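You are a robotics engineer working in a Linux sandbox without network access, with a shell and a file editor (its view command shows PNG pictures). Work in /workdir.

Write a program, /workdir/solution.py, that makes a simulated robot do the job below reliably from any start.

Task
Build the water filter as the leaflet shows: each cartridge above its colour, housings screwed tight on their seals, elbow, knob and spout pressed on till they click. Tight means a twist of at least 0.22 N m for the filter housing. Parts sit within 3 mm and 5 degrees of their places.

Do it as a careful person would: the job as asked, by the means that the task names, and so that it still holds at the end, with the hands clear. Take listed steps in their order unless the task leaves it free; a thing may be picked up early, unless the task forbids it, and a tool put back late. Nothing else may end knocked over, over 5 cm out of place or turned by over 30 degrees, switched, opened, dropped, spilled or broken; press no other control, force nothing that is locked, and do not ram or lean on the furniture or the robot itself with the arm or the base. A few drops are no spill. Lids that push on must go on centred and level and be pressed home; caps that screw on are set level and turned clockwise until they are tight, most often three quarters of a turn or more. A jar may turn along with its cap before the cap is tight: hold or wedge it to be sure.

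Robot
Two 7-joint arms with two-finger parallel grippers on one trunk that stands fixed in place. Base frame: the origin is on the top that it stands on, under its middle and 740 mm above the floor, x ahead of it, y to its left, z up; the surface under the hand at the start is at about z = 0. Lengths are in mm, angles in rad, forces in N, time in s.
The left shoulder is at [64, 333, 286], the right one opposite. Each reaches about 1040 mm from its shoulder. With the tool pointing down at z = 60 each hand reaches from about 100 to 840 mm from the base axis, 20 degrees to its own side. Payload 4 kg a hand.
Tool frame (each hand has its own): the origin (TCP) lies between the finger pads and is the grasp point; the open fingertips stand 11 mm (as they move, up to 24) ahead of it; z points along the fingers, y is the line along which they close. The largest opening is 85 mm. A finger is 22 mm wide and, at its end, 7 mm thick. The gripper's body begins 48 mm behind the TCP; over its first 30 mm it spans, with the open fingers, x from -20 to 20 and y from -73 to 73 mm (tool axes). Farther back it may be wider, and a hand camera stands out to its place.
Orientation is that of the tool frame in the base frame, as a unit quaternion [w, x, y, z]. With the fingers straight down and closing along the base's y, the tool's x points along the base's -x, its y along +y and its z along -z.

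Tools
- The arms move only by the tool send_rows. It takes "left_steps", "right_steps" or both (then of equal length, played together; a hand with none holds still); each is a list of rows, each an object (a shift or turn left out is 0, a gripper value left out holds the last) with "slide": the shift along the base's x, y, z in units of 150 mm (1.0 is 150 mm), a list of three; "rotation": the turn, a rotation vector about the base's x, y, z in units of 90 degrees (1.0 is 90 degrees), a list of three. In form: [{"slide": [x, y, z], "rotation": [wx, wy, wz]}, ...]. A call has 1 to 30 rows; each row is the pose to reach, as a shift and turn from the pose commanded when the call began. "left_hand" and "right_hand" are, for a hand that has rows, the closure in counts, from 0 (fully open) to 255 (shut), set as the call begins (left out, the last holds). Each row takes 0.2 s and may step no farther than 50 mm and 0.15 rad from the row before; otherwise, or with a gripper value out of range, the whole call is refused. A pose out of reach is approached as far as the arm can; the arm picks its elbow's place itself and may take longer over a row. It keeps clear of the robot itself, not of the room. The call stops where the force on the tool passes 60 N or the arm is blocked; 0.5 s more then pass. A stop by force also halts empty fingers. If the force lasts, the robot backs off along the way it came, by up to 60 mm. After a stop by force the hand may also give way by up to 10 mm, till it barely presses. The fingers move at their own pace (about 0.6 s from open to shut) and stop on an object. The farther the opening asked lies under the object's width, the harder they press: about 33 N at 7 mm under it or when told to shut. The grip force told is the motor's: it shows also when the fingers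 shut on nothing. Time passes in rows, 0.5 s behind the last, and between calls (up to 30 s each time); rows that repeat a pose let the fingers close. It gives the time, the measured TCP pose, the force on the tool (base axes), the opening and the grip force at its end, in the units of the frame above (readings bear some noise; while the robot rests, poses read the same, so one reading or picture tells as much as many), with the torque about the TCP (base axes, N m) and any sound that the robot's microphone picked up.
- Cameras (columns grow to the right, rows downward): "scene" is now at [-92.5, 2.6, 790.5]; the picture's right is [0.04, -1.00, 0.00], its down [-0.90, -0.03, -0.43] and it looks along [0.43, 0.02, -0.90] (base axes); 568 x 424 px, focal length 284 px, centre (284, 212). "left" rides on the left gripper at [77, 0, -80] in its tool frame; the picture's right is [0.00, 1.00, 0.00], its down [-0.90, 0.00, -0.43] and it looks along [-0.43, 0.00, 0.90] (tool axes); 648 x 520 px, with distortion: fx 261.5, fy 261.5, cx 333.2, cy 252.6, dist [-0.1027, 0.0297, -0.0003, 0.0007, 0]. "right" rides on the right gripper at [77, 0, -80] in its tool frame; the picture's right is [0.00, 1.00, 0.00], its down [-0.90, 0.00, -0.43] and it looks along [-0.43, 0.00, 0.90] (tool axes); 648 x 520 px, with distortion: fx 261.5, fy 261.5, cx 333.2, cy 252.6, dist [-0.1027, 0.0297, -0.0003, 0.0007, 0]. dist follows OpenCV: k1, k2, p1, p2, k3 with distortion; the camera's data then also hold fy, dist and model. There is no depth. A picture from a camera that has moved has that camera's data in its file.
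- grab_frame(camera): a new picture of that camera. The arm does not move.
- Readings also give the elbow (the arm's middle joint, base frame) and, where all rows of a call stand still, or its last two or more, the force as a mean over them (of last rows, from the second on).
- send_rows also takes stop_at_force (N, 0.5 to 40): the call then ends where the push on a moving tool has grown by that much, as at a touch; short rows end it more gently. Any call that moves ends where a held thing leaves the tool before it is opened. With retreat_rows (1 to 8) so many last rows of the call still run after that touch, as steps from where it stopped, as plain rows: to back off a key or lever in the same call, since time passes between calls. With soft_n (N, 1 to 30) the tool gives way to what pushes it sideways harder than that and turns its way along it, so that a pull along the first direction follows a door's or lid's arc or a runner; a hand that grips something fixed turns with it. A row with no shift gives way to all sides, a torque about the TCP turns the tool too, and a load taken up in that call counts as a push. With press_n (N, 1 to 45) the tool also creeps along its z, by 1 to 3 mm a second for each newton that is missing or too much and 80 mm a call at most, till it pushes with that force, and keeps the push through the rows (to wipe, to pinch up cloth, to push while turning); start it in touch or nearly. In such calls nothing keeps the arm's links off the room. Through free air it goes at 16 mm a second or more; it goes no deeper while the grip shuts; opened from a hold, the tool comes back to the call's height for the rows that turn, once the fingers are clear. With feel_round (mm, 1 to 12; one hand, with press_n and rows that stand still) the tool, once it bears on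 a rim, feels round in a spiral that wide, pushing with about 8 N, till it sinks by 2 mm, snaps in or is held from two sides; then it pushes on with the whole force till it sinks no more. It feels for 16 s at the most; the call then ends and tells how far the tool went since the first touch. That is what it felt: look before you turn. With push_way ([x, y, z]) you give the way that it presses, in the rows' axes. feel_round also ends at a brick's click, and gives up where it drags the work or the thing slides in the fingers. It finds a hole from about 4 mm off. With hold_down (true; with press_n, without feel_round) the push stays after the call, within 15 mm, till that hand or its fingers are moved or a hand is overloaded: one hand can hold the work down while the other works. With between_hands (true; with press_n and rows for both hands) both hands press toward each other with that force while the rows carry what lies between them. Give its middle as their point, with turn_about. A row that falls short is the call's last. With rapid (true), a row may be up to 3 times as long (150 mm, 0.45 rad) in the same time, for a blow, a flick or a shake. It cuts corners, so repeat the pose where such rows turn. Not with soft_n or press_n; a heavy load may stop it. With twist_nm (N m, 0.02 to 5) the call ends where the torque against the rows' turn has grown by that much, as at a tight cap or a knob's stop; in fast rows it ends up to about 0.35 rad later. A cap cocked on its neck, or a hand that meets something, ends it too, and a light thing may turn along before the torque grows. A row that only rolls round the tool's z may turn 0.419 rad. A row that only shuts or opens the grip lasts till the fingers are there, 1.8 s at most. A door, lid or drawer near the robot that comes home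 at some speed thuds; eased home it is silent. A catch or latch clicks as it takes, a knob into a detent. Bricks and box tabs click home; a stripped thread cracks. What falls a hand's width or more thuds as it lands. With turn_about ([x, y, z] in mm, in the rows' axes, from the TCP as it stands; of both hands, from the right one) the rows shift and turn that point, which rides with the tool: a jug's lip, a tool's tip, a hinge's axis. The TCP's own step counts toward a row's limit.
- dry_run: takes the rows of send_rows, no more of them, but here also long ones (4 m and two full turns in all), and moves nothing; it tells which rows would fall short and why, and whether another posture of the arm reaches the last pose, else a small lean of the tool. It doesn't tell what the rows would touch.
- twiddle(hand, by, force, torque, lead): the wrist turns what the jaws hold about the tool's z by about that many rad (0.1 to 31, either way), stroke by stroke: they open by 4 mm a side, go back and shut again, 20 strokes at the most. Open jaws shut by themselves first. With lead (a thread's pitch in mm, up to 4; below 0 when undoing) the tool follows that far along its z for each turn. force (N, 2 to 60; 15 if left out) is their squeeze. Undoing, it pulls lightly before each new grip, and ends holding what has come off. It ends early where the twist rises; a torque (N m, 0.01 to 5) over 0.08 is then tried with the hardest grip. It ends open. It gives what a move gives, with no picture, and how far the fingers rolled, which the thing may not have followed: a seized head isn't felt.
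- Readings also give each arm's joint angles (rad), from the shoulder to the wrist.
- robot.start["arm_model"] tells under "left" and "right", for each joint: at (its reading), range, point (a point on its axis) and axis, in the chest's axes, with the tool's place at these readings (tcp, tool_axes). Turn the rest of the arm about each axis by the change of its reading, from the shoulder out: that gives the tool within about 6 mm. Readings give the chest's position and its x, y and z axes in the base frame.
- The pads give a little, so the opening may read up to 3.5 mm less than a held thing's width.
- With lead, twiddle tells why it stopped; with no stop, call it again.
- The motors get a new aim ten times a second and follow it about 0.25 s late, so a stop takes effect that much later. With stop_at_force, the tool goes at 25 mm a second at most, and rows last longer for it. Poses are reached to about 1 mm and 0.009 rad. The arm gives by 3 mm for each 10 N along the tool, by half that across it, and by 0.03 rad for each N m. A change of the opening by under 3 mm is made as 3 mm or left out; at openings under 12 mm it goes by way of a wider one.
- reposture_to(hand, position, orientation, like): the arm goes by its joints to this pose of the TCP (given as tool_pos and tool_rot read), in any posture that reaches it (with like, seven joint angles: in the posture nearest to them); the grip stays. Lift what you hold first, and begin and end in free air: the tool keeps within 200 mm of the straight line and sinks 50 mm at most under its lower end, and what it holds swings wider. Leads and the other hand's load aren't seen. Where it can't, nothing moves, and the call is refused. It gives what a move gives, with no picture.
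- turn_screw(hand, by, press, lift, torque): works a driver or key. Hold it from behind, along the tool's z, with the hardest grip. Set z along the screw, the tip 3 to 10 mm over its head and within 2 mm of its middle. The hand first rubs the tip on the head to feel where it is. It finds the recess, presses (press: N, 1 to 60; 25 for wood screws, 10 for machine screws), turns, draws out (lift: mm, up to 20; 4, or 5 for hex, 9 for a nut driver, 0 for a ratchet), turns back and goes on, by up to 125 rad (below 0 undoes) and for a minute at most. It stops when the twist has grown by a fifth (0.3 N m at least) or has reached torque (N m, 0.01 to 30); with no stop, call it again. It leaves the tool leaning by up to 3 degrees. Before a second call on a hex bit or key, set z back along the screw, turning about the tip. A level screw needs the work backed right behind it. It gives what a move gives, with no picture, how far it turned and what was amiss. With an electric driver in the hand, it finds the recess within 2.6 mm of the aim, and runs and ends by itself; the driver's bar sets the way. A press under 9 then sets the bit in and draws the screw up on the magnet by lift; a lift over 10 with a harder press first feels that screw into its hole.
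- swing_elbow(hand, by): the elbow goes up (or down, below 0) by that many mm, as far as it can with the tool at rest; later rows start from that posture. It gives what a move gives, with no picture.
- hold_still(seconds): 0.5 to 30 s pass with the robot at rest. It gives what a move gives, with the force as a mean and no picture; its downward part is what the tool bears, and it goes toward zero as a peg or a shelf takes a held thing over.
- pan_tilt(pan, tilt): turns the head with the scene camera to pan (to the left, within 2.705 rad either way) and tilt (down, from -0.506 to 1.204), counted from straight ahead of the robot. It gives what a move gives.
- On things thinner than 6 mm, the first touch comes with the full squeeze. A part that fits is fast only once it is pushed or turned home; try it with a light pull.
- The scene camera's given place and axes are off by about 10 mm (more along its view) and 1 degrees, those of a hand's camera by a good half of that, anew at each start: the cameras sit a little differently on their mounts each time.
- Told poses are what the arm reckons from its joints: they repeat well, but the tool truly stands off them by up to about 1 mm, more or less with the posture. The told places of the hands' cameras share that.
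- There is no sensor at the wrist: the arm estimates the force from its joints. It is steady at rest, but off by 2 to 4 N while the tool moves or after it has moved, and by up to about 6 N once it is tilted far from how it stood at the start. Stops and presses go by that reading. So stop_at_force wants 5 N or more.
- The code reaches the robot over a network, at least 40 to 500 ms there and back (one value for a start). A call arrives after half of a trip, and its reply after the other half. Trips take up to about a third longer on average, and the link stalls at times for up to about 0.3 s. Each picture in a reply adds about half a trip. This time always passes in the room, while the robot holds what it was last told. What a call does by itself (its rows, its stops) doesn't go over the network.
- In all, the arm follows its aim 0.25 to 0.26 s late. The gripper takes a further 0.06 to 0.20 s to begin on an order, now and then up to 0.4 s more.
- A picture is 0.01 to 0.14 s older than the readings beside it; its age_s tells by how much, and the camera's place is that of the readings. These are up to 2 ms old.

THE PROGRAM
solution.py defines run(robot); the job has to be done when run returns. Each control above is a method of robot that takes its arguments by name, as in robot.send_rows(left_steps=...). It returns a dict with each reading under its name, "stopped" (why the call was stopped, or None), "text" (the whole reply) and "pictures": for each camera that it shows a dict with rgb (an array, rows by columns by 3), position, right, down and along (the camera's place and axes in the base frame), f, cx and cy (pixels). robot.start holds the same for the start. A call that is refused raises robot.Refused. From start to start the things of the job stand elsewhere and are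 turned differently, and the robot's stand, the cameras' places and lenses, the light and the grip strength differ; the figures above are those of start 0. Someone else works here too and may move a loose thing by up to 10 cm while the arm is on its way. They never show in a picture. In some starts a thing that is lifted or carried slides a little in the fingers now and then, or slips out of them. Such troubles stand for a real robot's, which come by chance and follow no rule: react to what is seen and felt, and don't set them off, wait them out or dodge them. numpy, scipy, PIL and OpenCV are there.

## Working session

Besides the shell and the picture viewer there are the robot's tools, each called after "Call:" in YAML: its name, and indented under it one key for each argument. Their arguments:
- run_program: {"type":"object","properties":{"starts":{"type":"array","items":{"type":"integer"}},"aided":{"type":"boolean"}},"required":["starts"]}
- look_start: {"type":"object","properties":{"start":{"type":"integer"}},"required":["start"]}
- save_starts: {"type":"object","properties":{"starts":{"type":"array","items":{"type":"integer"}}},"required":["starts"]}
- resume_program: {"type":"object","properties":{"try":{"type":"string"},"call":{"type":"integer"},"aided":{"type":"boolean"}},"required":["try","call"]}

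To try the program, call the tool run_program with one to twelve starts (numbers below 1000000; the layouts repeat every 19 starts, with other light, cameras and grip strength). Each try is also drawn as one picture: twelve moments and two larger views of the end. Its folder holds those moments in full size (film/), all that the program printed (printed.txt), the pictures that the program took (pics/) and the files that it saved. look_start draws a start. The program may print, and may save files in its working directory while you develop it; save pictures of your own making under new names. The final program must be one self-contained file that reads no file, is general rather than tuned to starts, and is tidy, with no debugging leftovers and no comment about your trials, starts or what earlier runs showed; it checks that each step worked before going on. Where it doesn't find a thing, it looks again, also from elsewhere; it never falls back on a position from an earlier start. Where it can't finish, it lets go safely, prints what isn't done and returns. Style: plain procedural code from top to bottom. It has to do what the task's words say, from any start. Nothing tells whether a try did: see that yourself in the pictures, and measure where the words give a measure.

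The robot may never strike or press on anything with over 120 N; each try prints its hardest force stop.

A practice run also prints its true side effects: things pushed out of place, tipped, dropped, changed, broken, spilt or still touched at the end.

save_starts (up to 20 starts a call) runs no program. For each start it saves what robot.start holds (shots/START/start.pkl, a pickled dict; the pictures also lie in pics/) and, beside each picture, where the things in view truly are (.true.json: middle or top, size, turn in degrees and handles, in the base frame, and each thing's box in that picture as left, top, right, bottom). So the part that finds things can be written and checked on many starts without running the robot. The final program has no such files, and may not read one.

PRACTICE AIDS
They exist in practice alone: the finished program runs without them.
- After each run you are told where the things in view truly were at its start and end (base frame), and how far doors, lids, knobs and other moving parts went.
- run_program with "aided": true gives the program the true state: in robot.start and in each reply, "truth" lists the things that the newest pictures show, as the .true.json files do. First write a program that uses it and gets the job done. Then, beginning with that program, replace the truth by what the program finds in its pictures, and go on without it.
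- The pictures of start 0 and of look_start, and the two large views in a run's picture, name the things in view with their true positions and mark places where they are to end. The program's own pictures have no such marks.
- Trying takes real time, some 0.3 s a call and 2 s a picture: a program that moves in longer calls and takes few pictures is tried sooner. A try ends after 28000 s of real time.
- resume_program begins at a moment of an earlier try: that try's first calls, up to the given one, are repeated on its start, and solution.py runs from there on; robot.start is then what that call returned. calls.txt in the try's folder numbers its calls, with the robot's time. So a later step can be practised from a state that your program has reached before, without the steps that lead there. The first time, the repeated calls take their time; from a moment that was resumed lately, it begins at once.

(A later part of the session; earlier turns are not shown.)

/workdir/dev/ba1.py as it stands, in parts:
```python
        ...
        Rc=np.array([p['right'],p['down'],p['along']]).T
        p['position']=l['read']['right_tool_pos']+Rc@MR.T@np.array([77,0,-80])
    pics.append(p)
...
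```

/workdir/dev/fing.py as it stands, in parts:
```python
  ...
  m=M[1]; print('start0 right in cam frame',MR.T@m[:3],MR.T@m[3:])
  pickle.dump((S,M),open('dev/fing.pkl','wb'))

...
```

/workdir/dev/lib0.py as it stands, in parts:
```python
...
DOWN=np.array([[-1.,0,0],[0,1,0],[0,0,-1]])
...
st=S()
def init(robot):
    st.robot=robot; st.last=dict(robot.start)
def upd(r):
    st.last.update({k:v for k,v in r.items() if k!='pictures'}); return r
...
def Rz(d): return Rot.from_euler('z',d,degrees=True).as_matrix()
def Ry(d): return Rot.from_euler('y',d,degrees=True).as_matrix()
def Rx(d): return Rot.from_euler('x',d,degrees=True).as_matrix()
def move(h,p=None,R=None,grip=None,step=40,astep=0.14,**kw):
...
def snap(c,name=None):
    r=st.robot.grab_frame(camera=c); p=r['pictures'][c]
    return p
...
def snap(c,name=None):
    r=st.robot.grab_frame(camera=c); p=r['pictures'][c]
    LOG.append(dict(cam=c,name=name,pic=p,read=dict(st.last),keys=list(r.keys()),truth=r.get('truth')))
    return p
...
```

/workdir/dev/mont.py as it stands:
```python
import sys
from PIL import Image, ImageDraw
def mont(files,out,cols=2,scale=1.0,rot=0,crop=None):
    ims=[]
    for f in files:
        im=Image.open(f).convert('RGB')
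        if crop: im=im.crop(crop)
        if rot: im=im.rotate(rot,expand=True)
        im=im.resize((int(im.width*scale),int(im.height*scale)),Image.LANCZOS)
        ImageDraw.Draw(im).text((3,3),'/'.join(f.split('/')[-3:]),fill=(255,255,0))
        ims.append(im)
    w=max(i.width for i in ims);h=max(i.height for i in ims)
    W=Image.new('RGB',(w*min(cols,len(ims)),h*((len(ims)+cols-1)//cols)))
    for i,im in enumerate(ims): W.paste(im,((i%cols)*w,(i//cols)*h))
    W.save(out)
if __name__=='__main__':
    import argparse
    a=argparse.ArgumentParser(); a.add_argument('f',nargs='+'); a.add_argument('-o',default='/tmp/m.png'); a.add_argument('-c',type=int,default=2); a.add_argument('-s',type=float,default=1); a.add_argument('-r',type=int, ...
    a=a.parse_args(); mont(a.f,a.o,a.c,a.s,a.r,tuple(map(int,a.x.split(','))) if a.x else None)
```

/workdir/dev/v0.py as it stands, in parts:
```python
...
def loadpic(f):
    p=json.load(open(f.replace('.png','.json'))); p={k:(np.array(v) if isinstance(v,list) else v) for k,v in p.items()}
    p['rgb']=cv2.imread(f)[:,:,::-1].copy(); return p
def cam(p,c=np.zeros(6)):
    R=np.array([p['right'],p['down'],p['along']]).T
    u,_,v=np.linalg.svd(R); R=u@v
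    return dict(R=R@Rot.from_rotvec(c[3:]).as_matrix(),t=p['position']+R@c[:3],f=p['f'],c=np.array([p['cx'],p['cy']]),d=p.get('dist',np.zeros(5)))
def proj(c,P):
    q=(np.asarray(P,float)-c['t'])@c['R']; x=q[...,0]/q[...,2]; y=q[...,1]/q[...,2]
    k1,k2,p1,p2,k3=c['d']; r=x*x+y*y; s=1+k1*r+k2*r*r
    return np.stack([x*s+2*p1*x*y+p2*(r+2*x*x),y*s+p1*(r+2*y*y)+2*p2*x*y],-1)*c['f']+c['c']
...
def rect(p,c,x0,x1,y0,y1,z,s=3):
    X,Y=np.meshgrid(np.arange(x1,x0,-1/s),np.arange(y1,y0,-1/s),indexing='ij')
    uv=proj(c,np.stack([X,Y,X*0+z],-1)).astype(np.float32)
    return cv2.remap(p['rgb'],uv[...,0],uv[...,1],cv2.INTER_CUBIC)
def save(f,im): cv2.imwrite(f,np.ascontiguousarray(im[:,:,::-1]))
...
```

View /tmp/a.png

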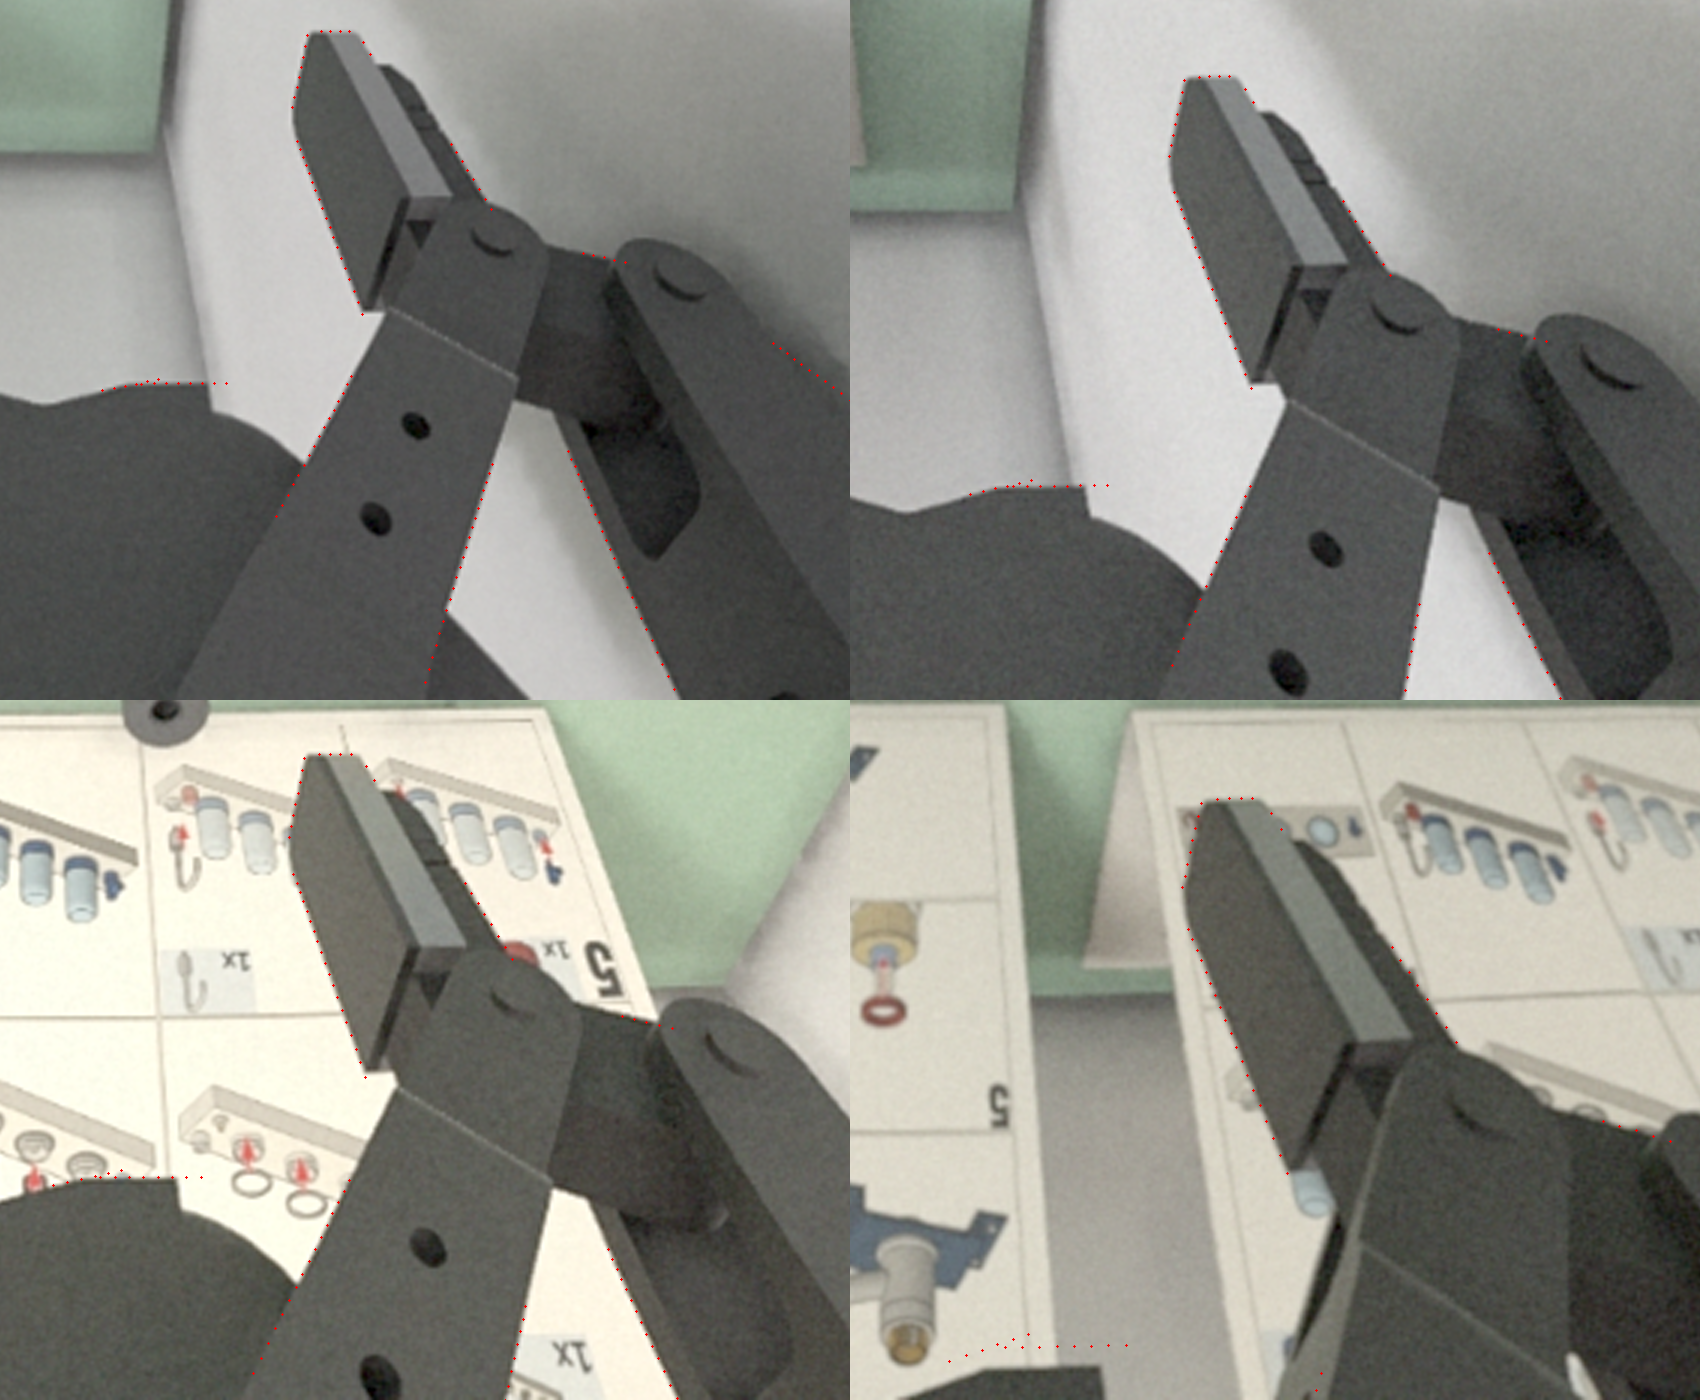

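```bash
cd /workdir
cat > dev/k0.py <<'E'
import numpy as np
from scipy.spatial.transform import Rotation as Rot
def fk(m,q):
    q=np.atleast_2d(q); n=len(q); R=np.tile(np.eye(3),(n,1,1)); t=np.tile([0,0,285.8],(n,1)); P=[];A=[]
    for i in range(7):
        a=np.array(m['axis'][i]); a=a/np.linalg.norm(a); p=np.array(m['point'][i])
        P.append(t+R@p); A.append(R@a)
        Ri=Rot.from_rotvec((q[:,i]-m['at'][i])[:,None]*a).as_matrix()
        t=t+np.einsum('nij,nj->ni',R,p-Ri@p); R=R@Ri
    return t+R@np.array(m['tcp']),R@np.array(m['tool_axes']).T,np.stack(P,1),np.stack(A,1)
def ikstep(m,q,p,R,W=np.ones(7)):
    t,Rt,P,A=fk(m,q)
    J=np.concatenate([np.cross(A,t[:,None]-P)/1000,A],2).transpose(0,2,1)*W
    e=np.c_[(p-t)/1000,Rot.from_matrix(R@Rt.transpose(0,2,1)).as_rotvec()]
    return q+W*(J.transpose(0,2,1)@np.linalg.solve(J@J.transpose(0,2,1)+1e-5*np.eye(6),e[...,None]))[...,0]
E
cat > dev/wrap.py <<'E'
import pickle, time
class Rec:
    def __init__(s,robot,pics=True):
        s._r=robot; s.start=robot.start; s.Refused=robot.Refused; s.log=[dict(name='start',args={},out=robot.start)]; s.t0=time.time()
    def __getattr__(s,n):
        f=getattr(s._r,n)
        def g(**k):
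            t=time.time()
            try: r=f(**k)
            except s.Refused as e:
                s.log.append(dict(name=n,args=k,out=None,err=str(e))); raise
            s.log.append(dict(name=n,args=k,out=r,dt=time.time()-t)); return r
        return g
    def dump(s): pickle.dump(s.log,open('log.pkl','wb')); print('real time',round(time.time()-s.t0))
E
cat > solution.py <<'E'
exec(open('/workdir/dev/lib0.py').read()); exec(open('/workdir/dev/wrap.py').read())
def rp(h,p,R,like=None):
    q=Rot.from_matrix(R).as_quat(); k=dict(hand=h,position=list(map(float,p)),orientation=[float(v) for v in (q[3],*q[:3])])
    if like is not None: k['like']=like
    try:
        r=upd(st.robot.reposture_to(**k)); print('rp',r['clock'],r[h+'_joint angles'],r[h+'_tool_pos'],r['text'].split('clock')[0]); 
    except st.robot.Refused as e: print('refused',e)
def run(robot):
    robot=Rec(robot); init(robot)
    h='right'
    for p,R in [([300,-300,250],Rz(-60)@DOWN),([400,-100,150],Rz(-60)@DOWN),([400,-100,250],Rz(-60)@Ry(-40)@DOWN),([250,-100,200],Rz(-150)@Ry(30)@DOWN),([400,-100,250],Rz(-90)@DOWN),([400,-100,250],Rz(-90)@DOWN)]:
        r=move(h,p,R); print(r['clock'],r[h+'_joint angles'])
    robot.hold_still(seconds=3)
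    rp(h,[400,-100,250],Rz(-90)@DOWN,[0.2,0.5,-0.6,1.6,0.3,1.2,0.8])
    rp(h,[400,-100,250],Rz(-90)@DOWN,[1.2,0.5,0.8,1.6,-0.3,1.2,0.8])
    r=move(h,[400,-100,150]); print(r['clock'],r[h+'_joint angles'])
    r=move(h,[400,-100,250]); print(r['clock'],r[h+'_joint angles'])
    rp(h,[400,-100,250],Rz(100)@DOWN,[0.6,0.5,0,1.6,0,1.2,-2.2])
    rp(h,[400,-100,250],Rz(0)@DOWN,[0.6,0.5,0,1.6,0,1.2,2.5])
    print(robot.dry_run(right_steps=[{'slide':[-2.6,0.5,0]}])['text'])
    # right looks at left hand and the trunk
    move('left',[380,250,300],DOWN)
    rp(h,[380,-30,430],Rx(65)@Rz(90)@DOWN,[0.6,0.5,0,1.6,0,1.2,-2.2]); snap(h)
    move('left',None,Rz(-90)@DOWN); snap(h)
    move('left',None,Rz(-45)@DOWN,grip=255); snap(h)
    rp(h,[250,-60,330],Ry(30)@Rz(180)@DOWN); snap(h); snap('scene')
    robot.dump()
E
```

```text
(no output)
```

Call:
run_program:
  starts: [14]
  aided: true

```text
start 14: the program ran to its end; ended at 78 s after 24 calls; force stops 0; side effects: none; picture: runs/006_start14/film.png
truly, at the start (base frame, mm): housing seal middle [247.0, 342.0, 19.0], turned -89.0 degrees; sediment cartridge middle [442.0, 113.0, 40.0], turned 0.0 degrees; housing seal middle [248.0, 257.0, 19.0], turned -89.0 degrees; carbon cartridge middle [341.0, -9.0, 40.0], turned 151.0 degrees; housing seal middle [249.0, 172.0, 19.0], turned -89.0 degrees; mineral cartridge middle [456.0, 42.0, 40.0], turned 47.0 degrees; filter housing middle [324.0, 599.0, 26.0], turned -70.0 degrees; filter housing middle [143.0, 477.0, 26.0], turned -151.0 degrees; filter housing middle [265.0, 490.0, 26.0], turned 171.0 degrees; inlet elbow middle [161.0, 253.0, 8.0], turned 153.0 degrees; valve knob middle [332.0, -82.0, 12.0], turned -156.0 degrees; swivel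 spout middle [140.0, 98.0, 9.0], turned 75.0 degrees; filter base middle [365.0, 260.0, 25.0], turned -90.0 degrees; filter leaflet middle [583.0, 328.0, 133.0], turned -88.0 degrees; tap cover middle [400.0, -135.0, 19.0], turned -90.0 degrees; knurled clamp ring middle [320.0, -140.0, 12.0], turned -90.0 degrees
truly, at the end (base frame, mm): housing seal middle [247.0, 342.0, 19.0], turned -89.0 degrees; sediment cartridge middle [442.0, 113.0, 40.0], turned 0.0 degrees; housing seal middle [248.0, 257.0, 19.0], turned -89.0 degrees; carbon cartridge middle [341.0, -9.0, 40.0], turned 151.0 degrees; housing seal middle [249.0, 172.0, 19.0], turned -89.0 degrees; mineral cartridge middle [456.0, 42.0, 40.0], turned 47.0 degrees; filter housing middle [324.0, 599.0, 26.0], turned -70.0 degrees; filter housing middle [143.0, 477.0, 26.0], turned -151.0 degrees; filter housing middle [265.0, 490.0, 26.0], turned 171.0 degrees; inlet elbow middle [161.0, 253.0, 8.0], turned 153.0 degrees; valve knob middle [332.0, -82.0, 12.0], turned -156.0 degrees; swivel spout middle [140.0, 98.0, 9.0], turned 75.0 degrees; filter base middle [365.0, 260.0, 25.0], turned -90.0 degrees; filter leaflet middle [583.0, 328.0, 133.0], turned -88.0 degrees; new tap cartridge middle [243.0, -145.0, 37.0], turned -90.0 degrees; seal board middle [248.0, 257.0, 12.0], turned -89.0 degrees
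2.9 [0.428, -0.099, 0.288, 2.149, 0.028, 1.089, 1.937]
5.7 [0.717, 0.429, 0.173, 1.869, -0.094, 0.85, 1.597]
8.0 [1.286, 0.515, 0.38, 1.641, 0.464, 1.344, 0.99]
11.8 [1.251, -0.108, 0.04, 2.527, 0.848, 0.438, -1.415]
15.3 [1.002, 0.319, 0.553, 1.705, -0.183, 1.171, 1.169]
16.1 [1.009, 0.314, 0.553, 1.716, -0.18, 1.157, 1.162]
rp 23.6 [0.101, 0.379, -0.677, 1.674, 0.251, 1.182, 0.731] [399.9, -100.0, 250.0] 
rp 27.7 [1.065, 0.33, 0.641, 1.709, -0.215, 1.176, 1.206] [399.8, -100.3, 250.0] 
28.9 [1.011, 0.469, 0.586, 1.88, -0.328, 0.89, 1.307]
30.0 [1.051, 0.323, 0.613, 1.71, -0.201, 1.169, 1.189]
rp 40.1 [0.513, 0.304, -0.099, 1.688, 0.031, 1.155, -2.018] [400.1, -100.5, 250.4] 
rp 53.9 [0.476, 0.304, -0.154, 1.693, 0.052, 1.147, 2.498] [399.8, -100.1, 250.0] 
right hand would fall short: row 1 (row 1: the arm would meet the robot's body; short by 31.0 mm and 0.0 rad; no clear posture reaches the last pose from here; it does with the tool turned by [0.192, 0.192, 0.0] rad about the base axes)
rp 68.6 [-0.536, 0.141, -0.667, 1.93, -1.138, 1.237, -1.199] [379.7, -30.4, 430.1] 
rp 77.2 [0.367, 0.36, -0.421, 1.513, -0.22, 1.674, -0.77] [249.6, -60.5, 329.8] 
real time 24
```

```bash
cd /workdir; P=runs/006_start14/pics; F=($(ls $P/*.png | grep -v 000_)); python3 dev/mont.py ${F[@]} -c 3 -o /tmp/a.png; python3 - <<'E'
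import sys; sys.path.insert(0,'dev')
from v0 import *; from k0 import *
L=pickle.load(open('runs/006_start14/log.pkl','rb')); M=L[0]['out']['arm_model']; prev=L[0]['out']
for l in L[1:]:
    o=l['out']
    if o is None or 'right_tool_pos' not in o: continue
    h='right'; q=np.array(o[h+'_joint angles']); t,R,P,A=fk(M[h],q)
    s=''
    if l['name']=='send_rows' and h+'_steps' in l['args']:
        qq=np.array([prev[h+'_joint angles']]); t0,R0,_,_=fk(M[h],qq)
        for row in l['args'][h+'_steps']:
            for _ in range(2): qq=ikstep(M[h],qq,t0+np.array(row['slide'])*150,Rot.from_rotvec(np.array(row['rotation'])*np.pi/2).as_matrix()@R0)
        s=(qq[0]-q,P[0,3]-fk(M[h],qq)[2][0,3])
    print(l['name'],round(l['dt'],2),t[0]-o[h+'_tool_pos'],s); prev=o
E
```

```text
send_rows 0.76 [-0.3  -0.41 -0.15] (array([ 0.07, -0.01,  0.06,  0.  ,  0.01,  0.  , -0.02]), array([0.52, 3.82, 0.25]))
send_rows 0.72 [0.34 0.71 0.7 ] (array([-0.04, -0.  , -0.06,  0.  ,  0.03, -0.  , -0.03]), array([-4.09,  6.05, -0.23]))
send_rows 0.71 [-0.73 -0.54 -0.24] (array([-0.01, -0.  , -0.  , -0.  ,  0.  , -0.  ,  0.  ]), array([-0.84,  0.86, -0.32]))
send_rows 1.07 [-0.35  0.85  0.28] (array([ 0.19, -0.01,  0.17,  0.01,  0.04,  0.02, -0.05]), array([-8.3 ,  4.02,  0.35]))
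send_rows 1.07 [0.06 0.22 0.65] (array([ 0.12,  0.02,  0.16,  0.01, -0.06,  0.01,  0.06]), array([  8.94, -16.18,   3.16]))
send_rows 0.24 [-0.42  0.23 -0.4 ] (array([-0.  ,  0.  ,  0.  , -0.01, -0.  ,  0.01,  0.  ]), array([-1.11, -0.79,  0.43]))
hold_still 0.8 [-0.52  0.33 -0.5 ] 
reposture_to 1.18 [-0.29 -0.4  -0.08] 
reposture_to 1.11 [0.12 0.12 0.04] 
send_rows 0.44 [-0.03  0.6   0.43] (array([-0.,  0., -0., -0., -0.,  0.,  0.]), array([-0.65,  0.12,  0.14]))
send_rows 0.36 [-0.26  0.31  0.08] (array([ 0.02,  0.01,  0.03, -0.  , -0.01,  0.01,  0.01]), array([ 1.  , -4.28,  1.08]))
reposture_to 2.51 [ 0.32 -0.54 -0.31] 
reposture_to 3.4 [-0.18 -0.02 -0.49] 
send_rows 0.86 [-0.18 -0.02 -0.39] 
reposture_to 2.67 [-0.24  0.47  0.15] 
send_rows 0.85 [ 0.28 -0.47 -0.27] 
send_rows 0.55 [ 0.53 -0.52 -0.51] 
reposture_to 1.13 [-0.41  0.28 -0.26] 
```

View /tmp/a.png

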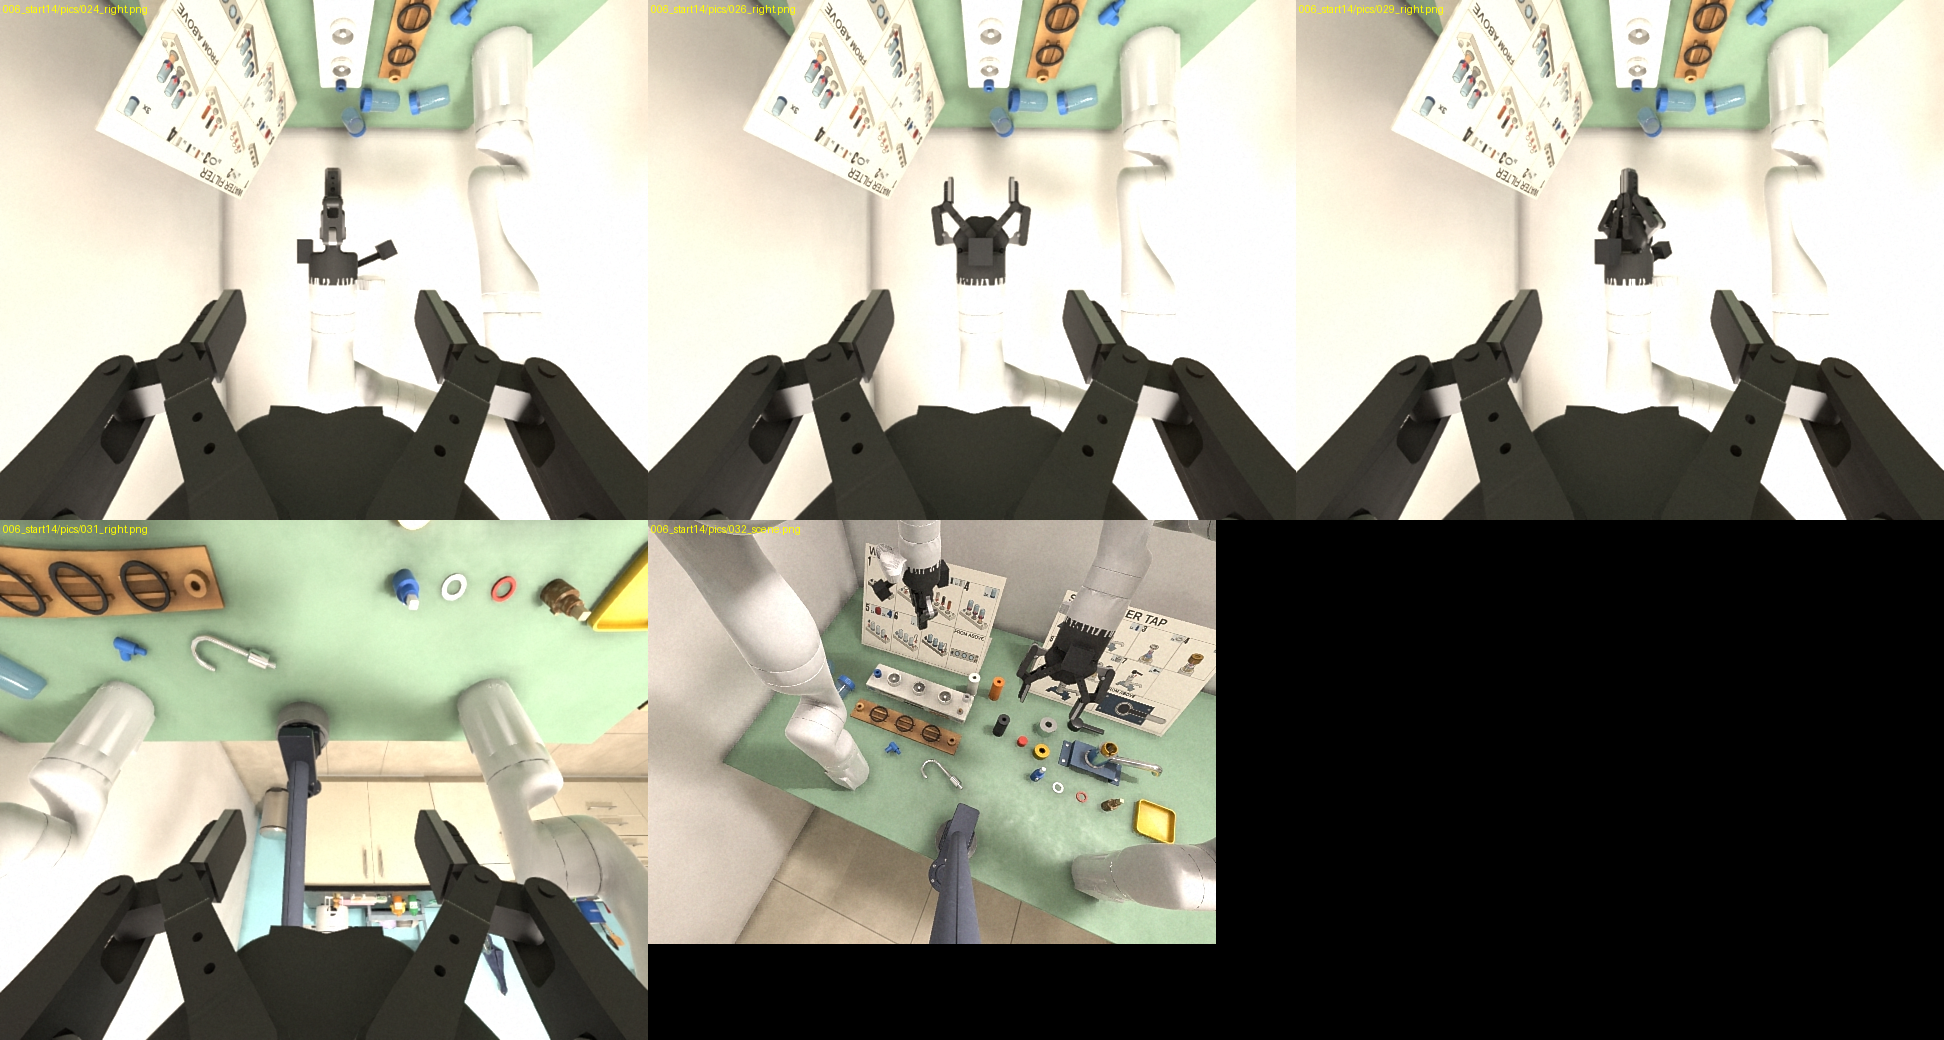

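```bash
cd /workdir; python3 - <<'E'
import sys; sys.path.insert(0,'dev')
from v0 import *; from fing import MR
S,M=pickle.load(open('dev/fing.pkl','rb'))
m=M[29]; cc=np.r_[MR.T@m[:3],MR.T@m[3:]*.01]
ims=[]
for f in ('024','026'):
    p=loadpic(f'runs/006_start14/pics/{f}_right.png'); c=cam(p,cc); s=2.4
    Z,X=np.meshgrid(np.arange(-380,40,1/s),np.arange(-140,140,1/s),indexing='ij')
    uv=proj(c,np.stack([380-X,250+0*X,300-Z],-1)).astype(np.float32)
    im=cv2.remap(p['rgb'],uv[...,0],uv[...,1],cv2.INTER_CUBIC); im=(255*(im/255)**np.where(im>128,1,1)).astype(np.uint8)
    g=im/255.; im=(255*np.clip(np.where(g>.7,.45+(g-.7)*1.83,g*.45/.7),0,1)).astype(np.uint8)
    for z in range(-360,40,20):
        cv2.putText(im,str(z),(0,int((z+380)*s)+4),0,.4,(255,0,0),1)
        for x in range(-120,140,20): cv2.circle(im,(int((x+140)*s),int((z+380)*s)),1,(255,0,0),-1)
    for x in range(-120,140,40): cv2.putText(im,str(x),(int((x+140)*s)-10,12),0,.4,(255,0,0),1)
    ims.append(im)
p=loadpic('runs/006_start14/pics/031_right.png'); c=cam(p,cc)
Z,Y=np.meshgrid(np.arange(420,0,-1/s),np.arange(-100,100,1/s),indexing='ij')
uv=proj(c,np.stack([0*Y,Y,Z],-1)).astype(np.float32); ims.append(cv2.remap(p['rgb'],uv[...,0],uv[...,1],cv2.INTER_CUBIC))
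save('/tmp/a.png',np.hstack(ims))
# wall line
for s in (0,1,2,3,4,7,10,12,16):
    p=loadpic(f'shots/{s}/pics/000_left.png'); m=M[2*s]; c=cam(p,np.r_[MR.T@m[:3],MR.T@m[3:]*.01])
    im=rect(p,c,250,450,200,900,0,1).astype(float); g=np.median(im[...,1]-(im[...,0]+im[...,2])/2,0); y=900-np.argmax(g>12)
    print(s,y)
E
```

```text
0 435
1 437
2 486
3 783
4 485
7 484
10 637
12 686
16 786
```

View /tmp/a.png

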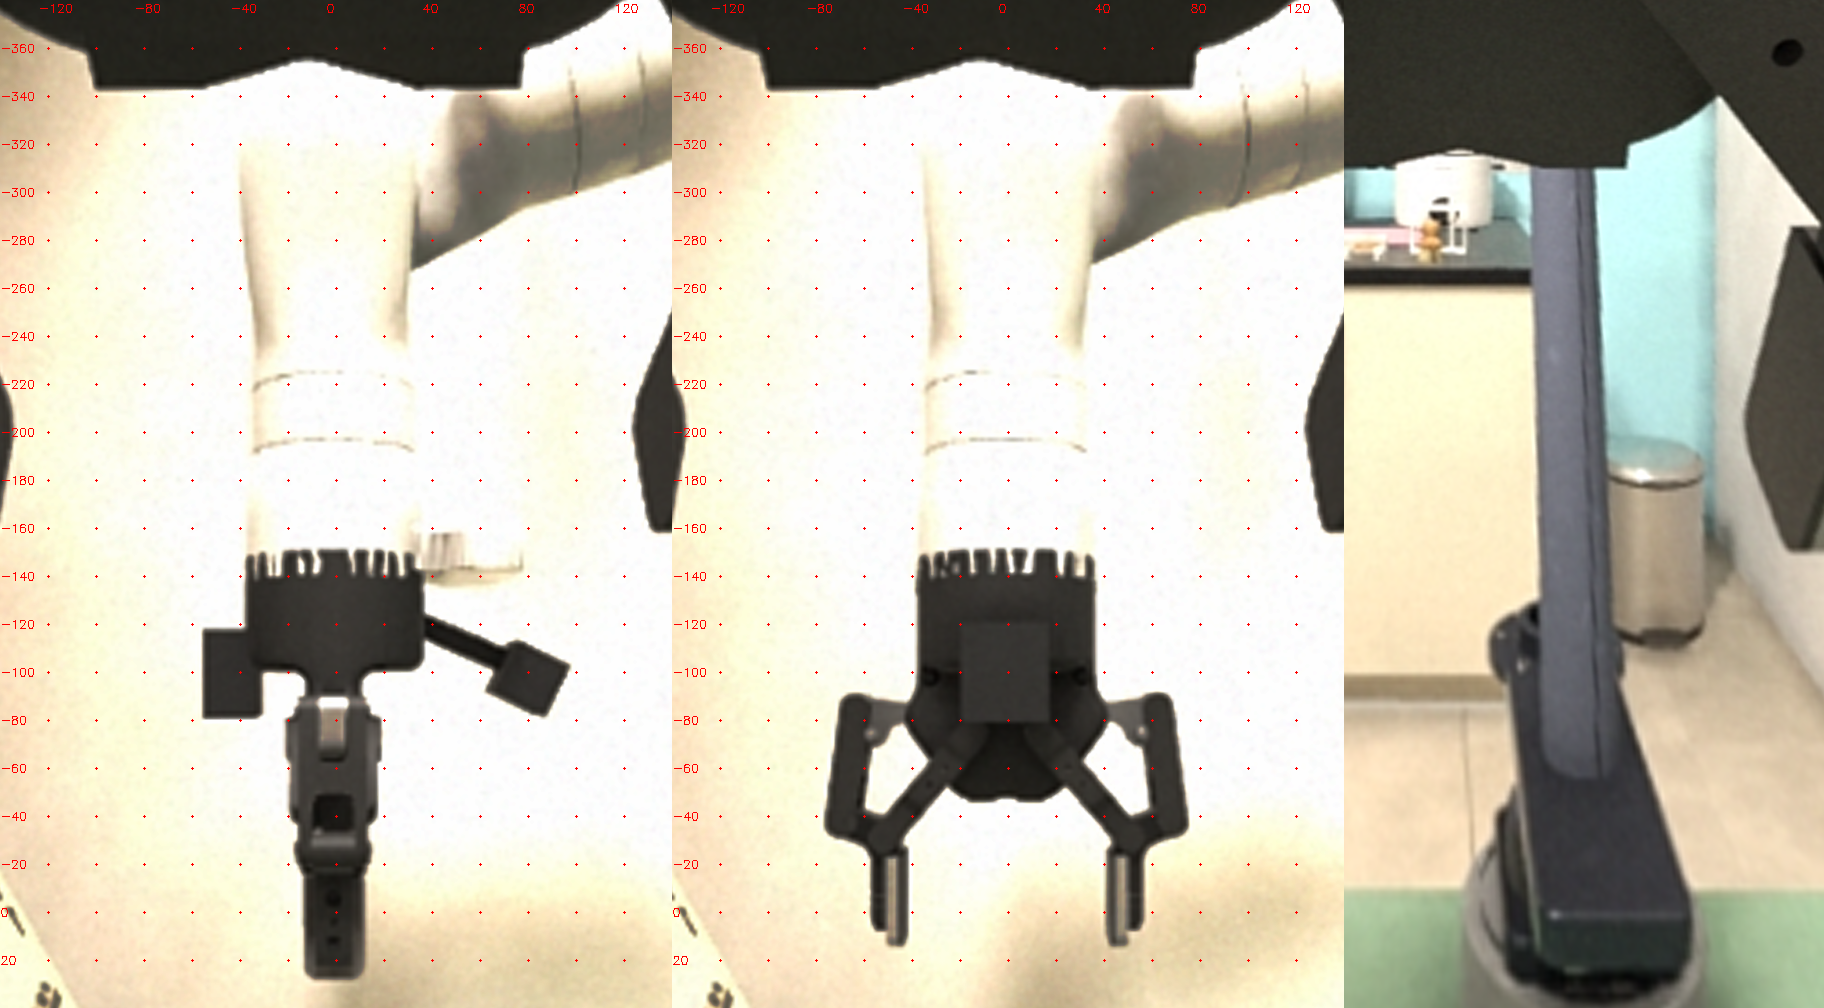

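```bash
cd /workdir
python3 - <<'E'
import sys; sys.path.insert(0,'dev')
from v0 import *; from k0 import *; from fing import MR
cc=np.array([6.87,5.67,3.45,.0211,-.0036,.009])
def grid(im,x0,x1,y0,y1,s,st=10):
    for x in range(x0+(-x0)%st,x1,st):
        cv2.putText(im,str(x),(0,int((x1-x)*s)+4),0,.35,(255,255,0),1)
        for y in range(y0+(-y0)%st,y1,st): cv2.circle(im,(int((y1-y)*s),int((x1-x)*s)),1,(255,0,0),-1)
    for y in range(y0+(-y0)%(2*st),y1,2*st): cv2.putText(im,str(y),(int((y1-y)*s)-10,10),0,.35,(255,255,0),1)
    return im
o=[]
for f,b,z,s in(('003_start0/pics/014_right',(130,210,-90,-10),9,6),('003_start0/pics/034_right',(410,506,-330,-170),10,5),('002_start0/pics/029_right',(215,295,-190,-50),21,6)):
    p=loadpic(f'runs/{f}.png'); o.append(grid(rect(p,cam(p,cc),*b,z,s),*b,s)[:480])
S,M=pickle.load(open('dev/fing.pkl','rb')); m=M[0]
p=loadpic('runs/003_start0/pics/055_left.png'); b=(305,385,200,320); o.append(grid(rect(p,cam(p,np.r_[MR.T@m[:3],MR.T@m[3:]*.01]),*b,26,6),*b,6))
a=np.hstack(o[:2]);b=np.hstack(o[2:]); save('/tmp/a.png',np.vstack([np.pad(a,((0,0),(0,b.shape[1]-a.shape[1]),(0,0))),b]))
d=pickle.load(open('shots/0/start.pkl','rb'))
for h in('left','right'):
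    t,R,P,A=fk(d['arm_model'][h],np.zeros(7)); print(h,t,R[0].ravel(),P[0].ravel(),A[0].ravel())
t,R,P,A=fk(d['arm_model']['left'],[1.141,0.454,1.922,1.955,-0.745,1.513,-1.642]); print(P,A,t,R)
E
```

```text
left [[  60.07  328.68 1330.54]] [-1. -0.  0.  0. -1. -0.  0. -0.  1.] [  60.    330.    157.5    59.99  335.33  285.8    59.97  341.72  496.16   59.96  335.29  706.59   59.93  328.98  915.04   59.95  328.79 1021.04   60.03  328.64 1188.54] [ 0.  0. -1. -0.  1.  0.  0.  0.  1. -0.  1. -0. -0. -0.  1. -0.  1.  0.  0. -0.  1.]
right [[  59.94 -328.71 1330.48]] [-1. -0. -0.  0. -1. -0. -0. -0.  1.] [  60.   -330.    157.5    60.   -335.38  285.8    59.95 -341.77  496.18   59.94 -335.37  706.61   59.93 -329.    915.03   59.94 -328.87 1020.97   59.91 -328.67 1188.48] [ 0.  0.  1.  0.  1.  0.  0. -0. -1.  0.  1.  0.  0.  0. -1.  0.  1.  0.  0.  0. -1.]
[[[ 60.   330.   157.5 ]
  [ 64.84 332.23 285.8 ]
  [109.09 251.04 474.86]
  [151.82 163.11 661.31]
  [281.79 320.26 617.7 ]
  [345.89 402.07 596.87]
  [372.91 353.17 438.96]]] [[[ 0.    0.   -1.  ]
  [ 0.91  0.42  0.  ]
  [ 0.18 -0.4   0.9 ]
  [-0.66  0.62  0.41]
  [ 0.6   0.77 -0.2 ]
  [-0.79  0.54 -0.3 ]
  [ 0.16 -0.29 -0.94]]] [[395.76 311.77 305.07]] [[[-0.83  0.54  0.16]
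  [ 0.48  0.83 -0.29]
  [-0.29 -0.16 -0.94]]]
```

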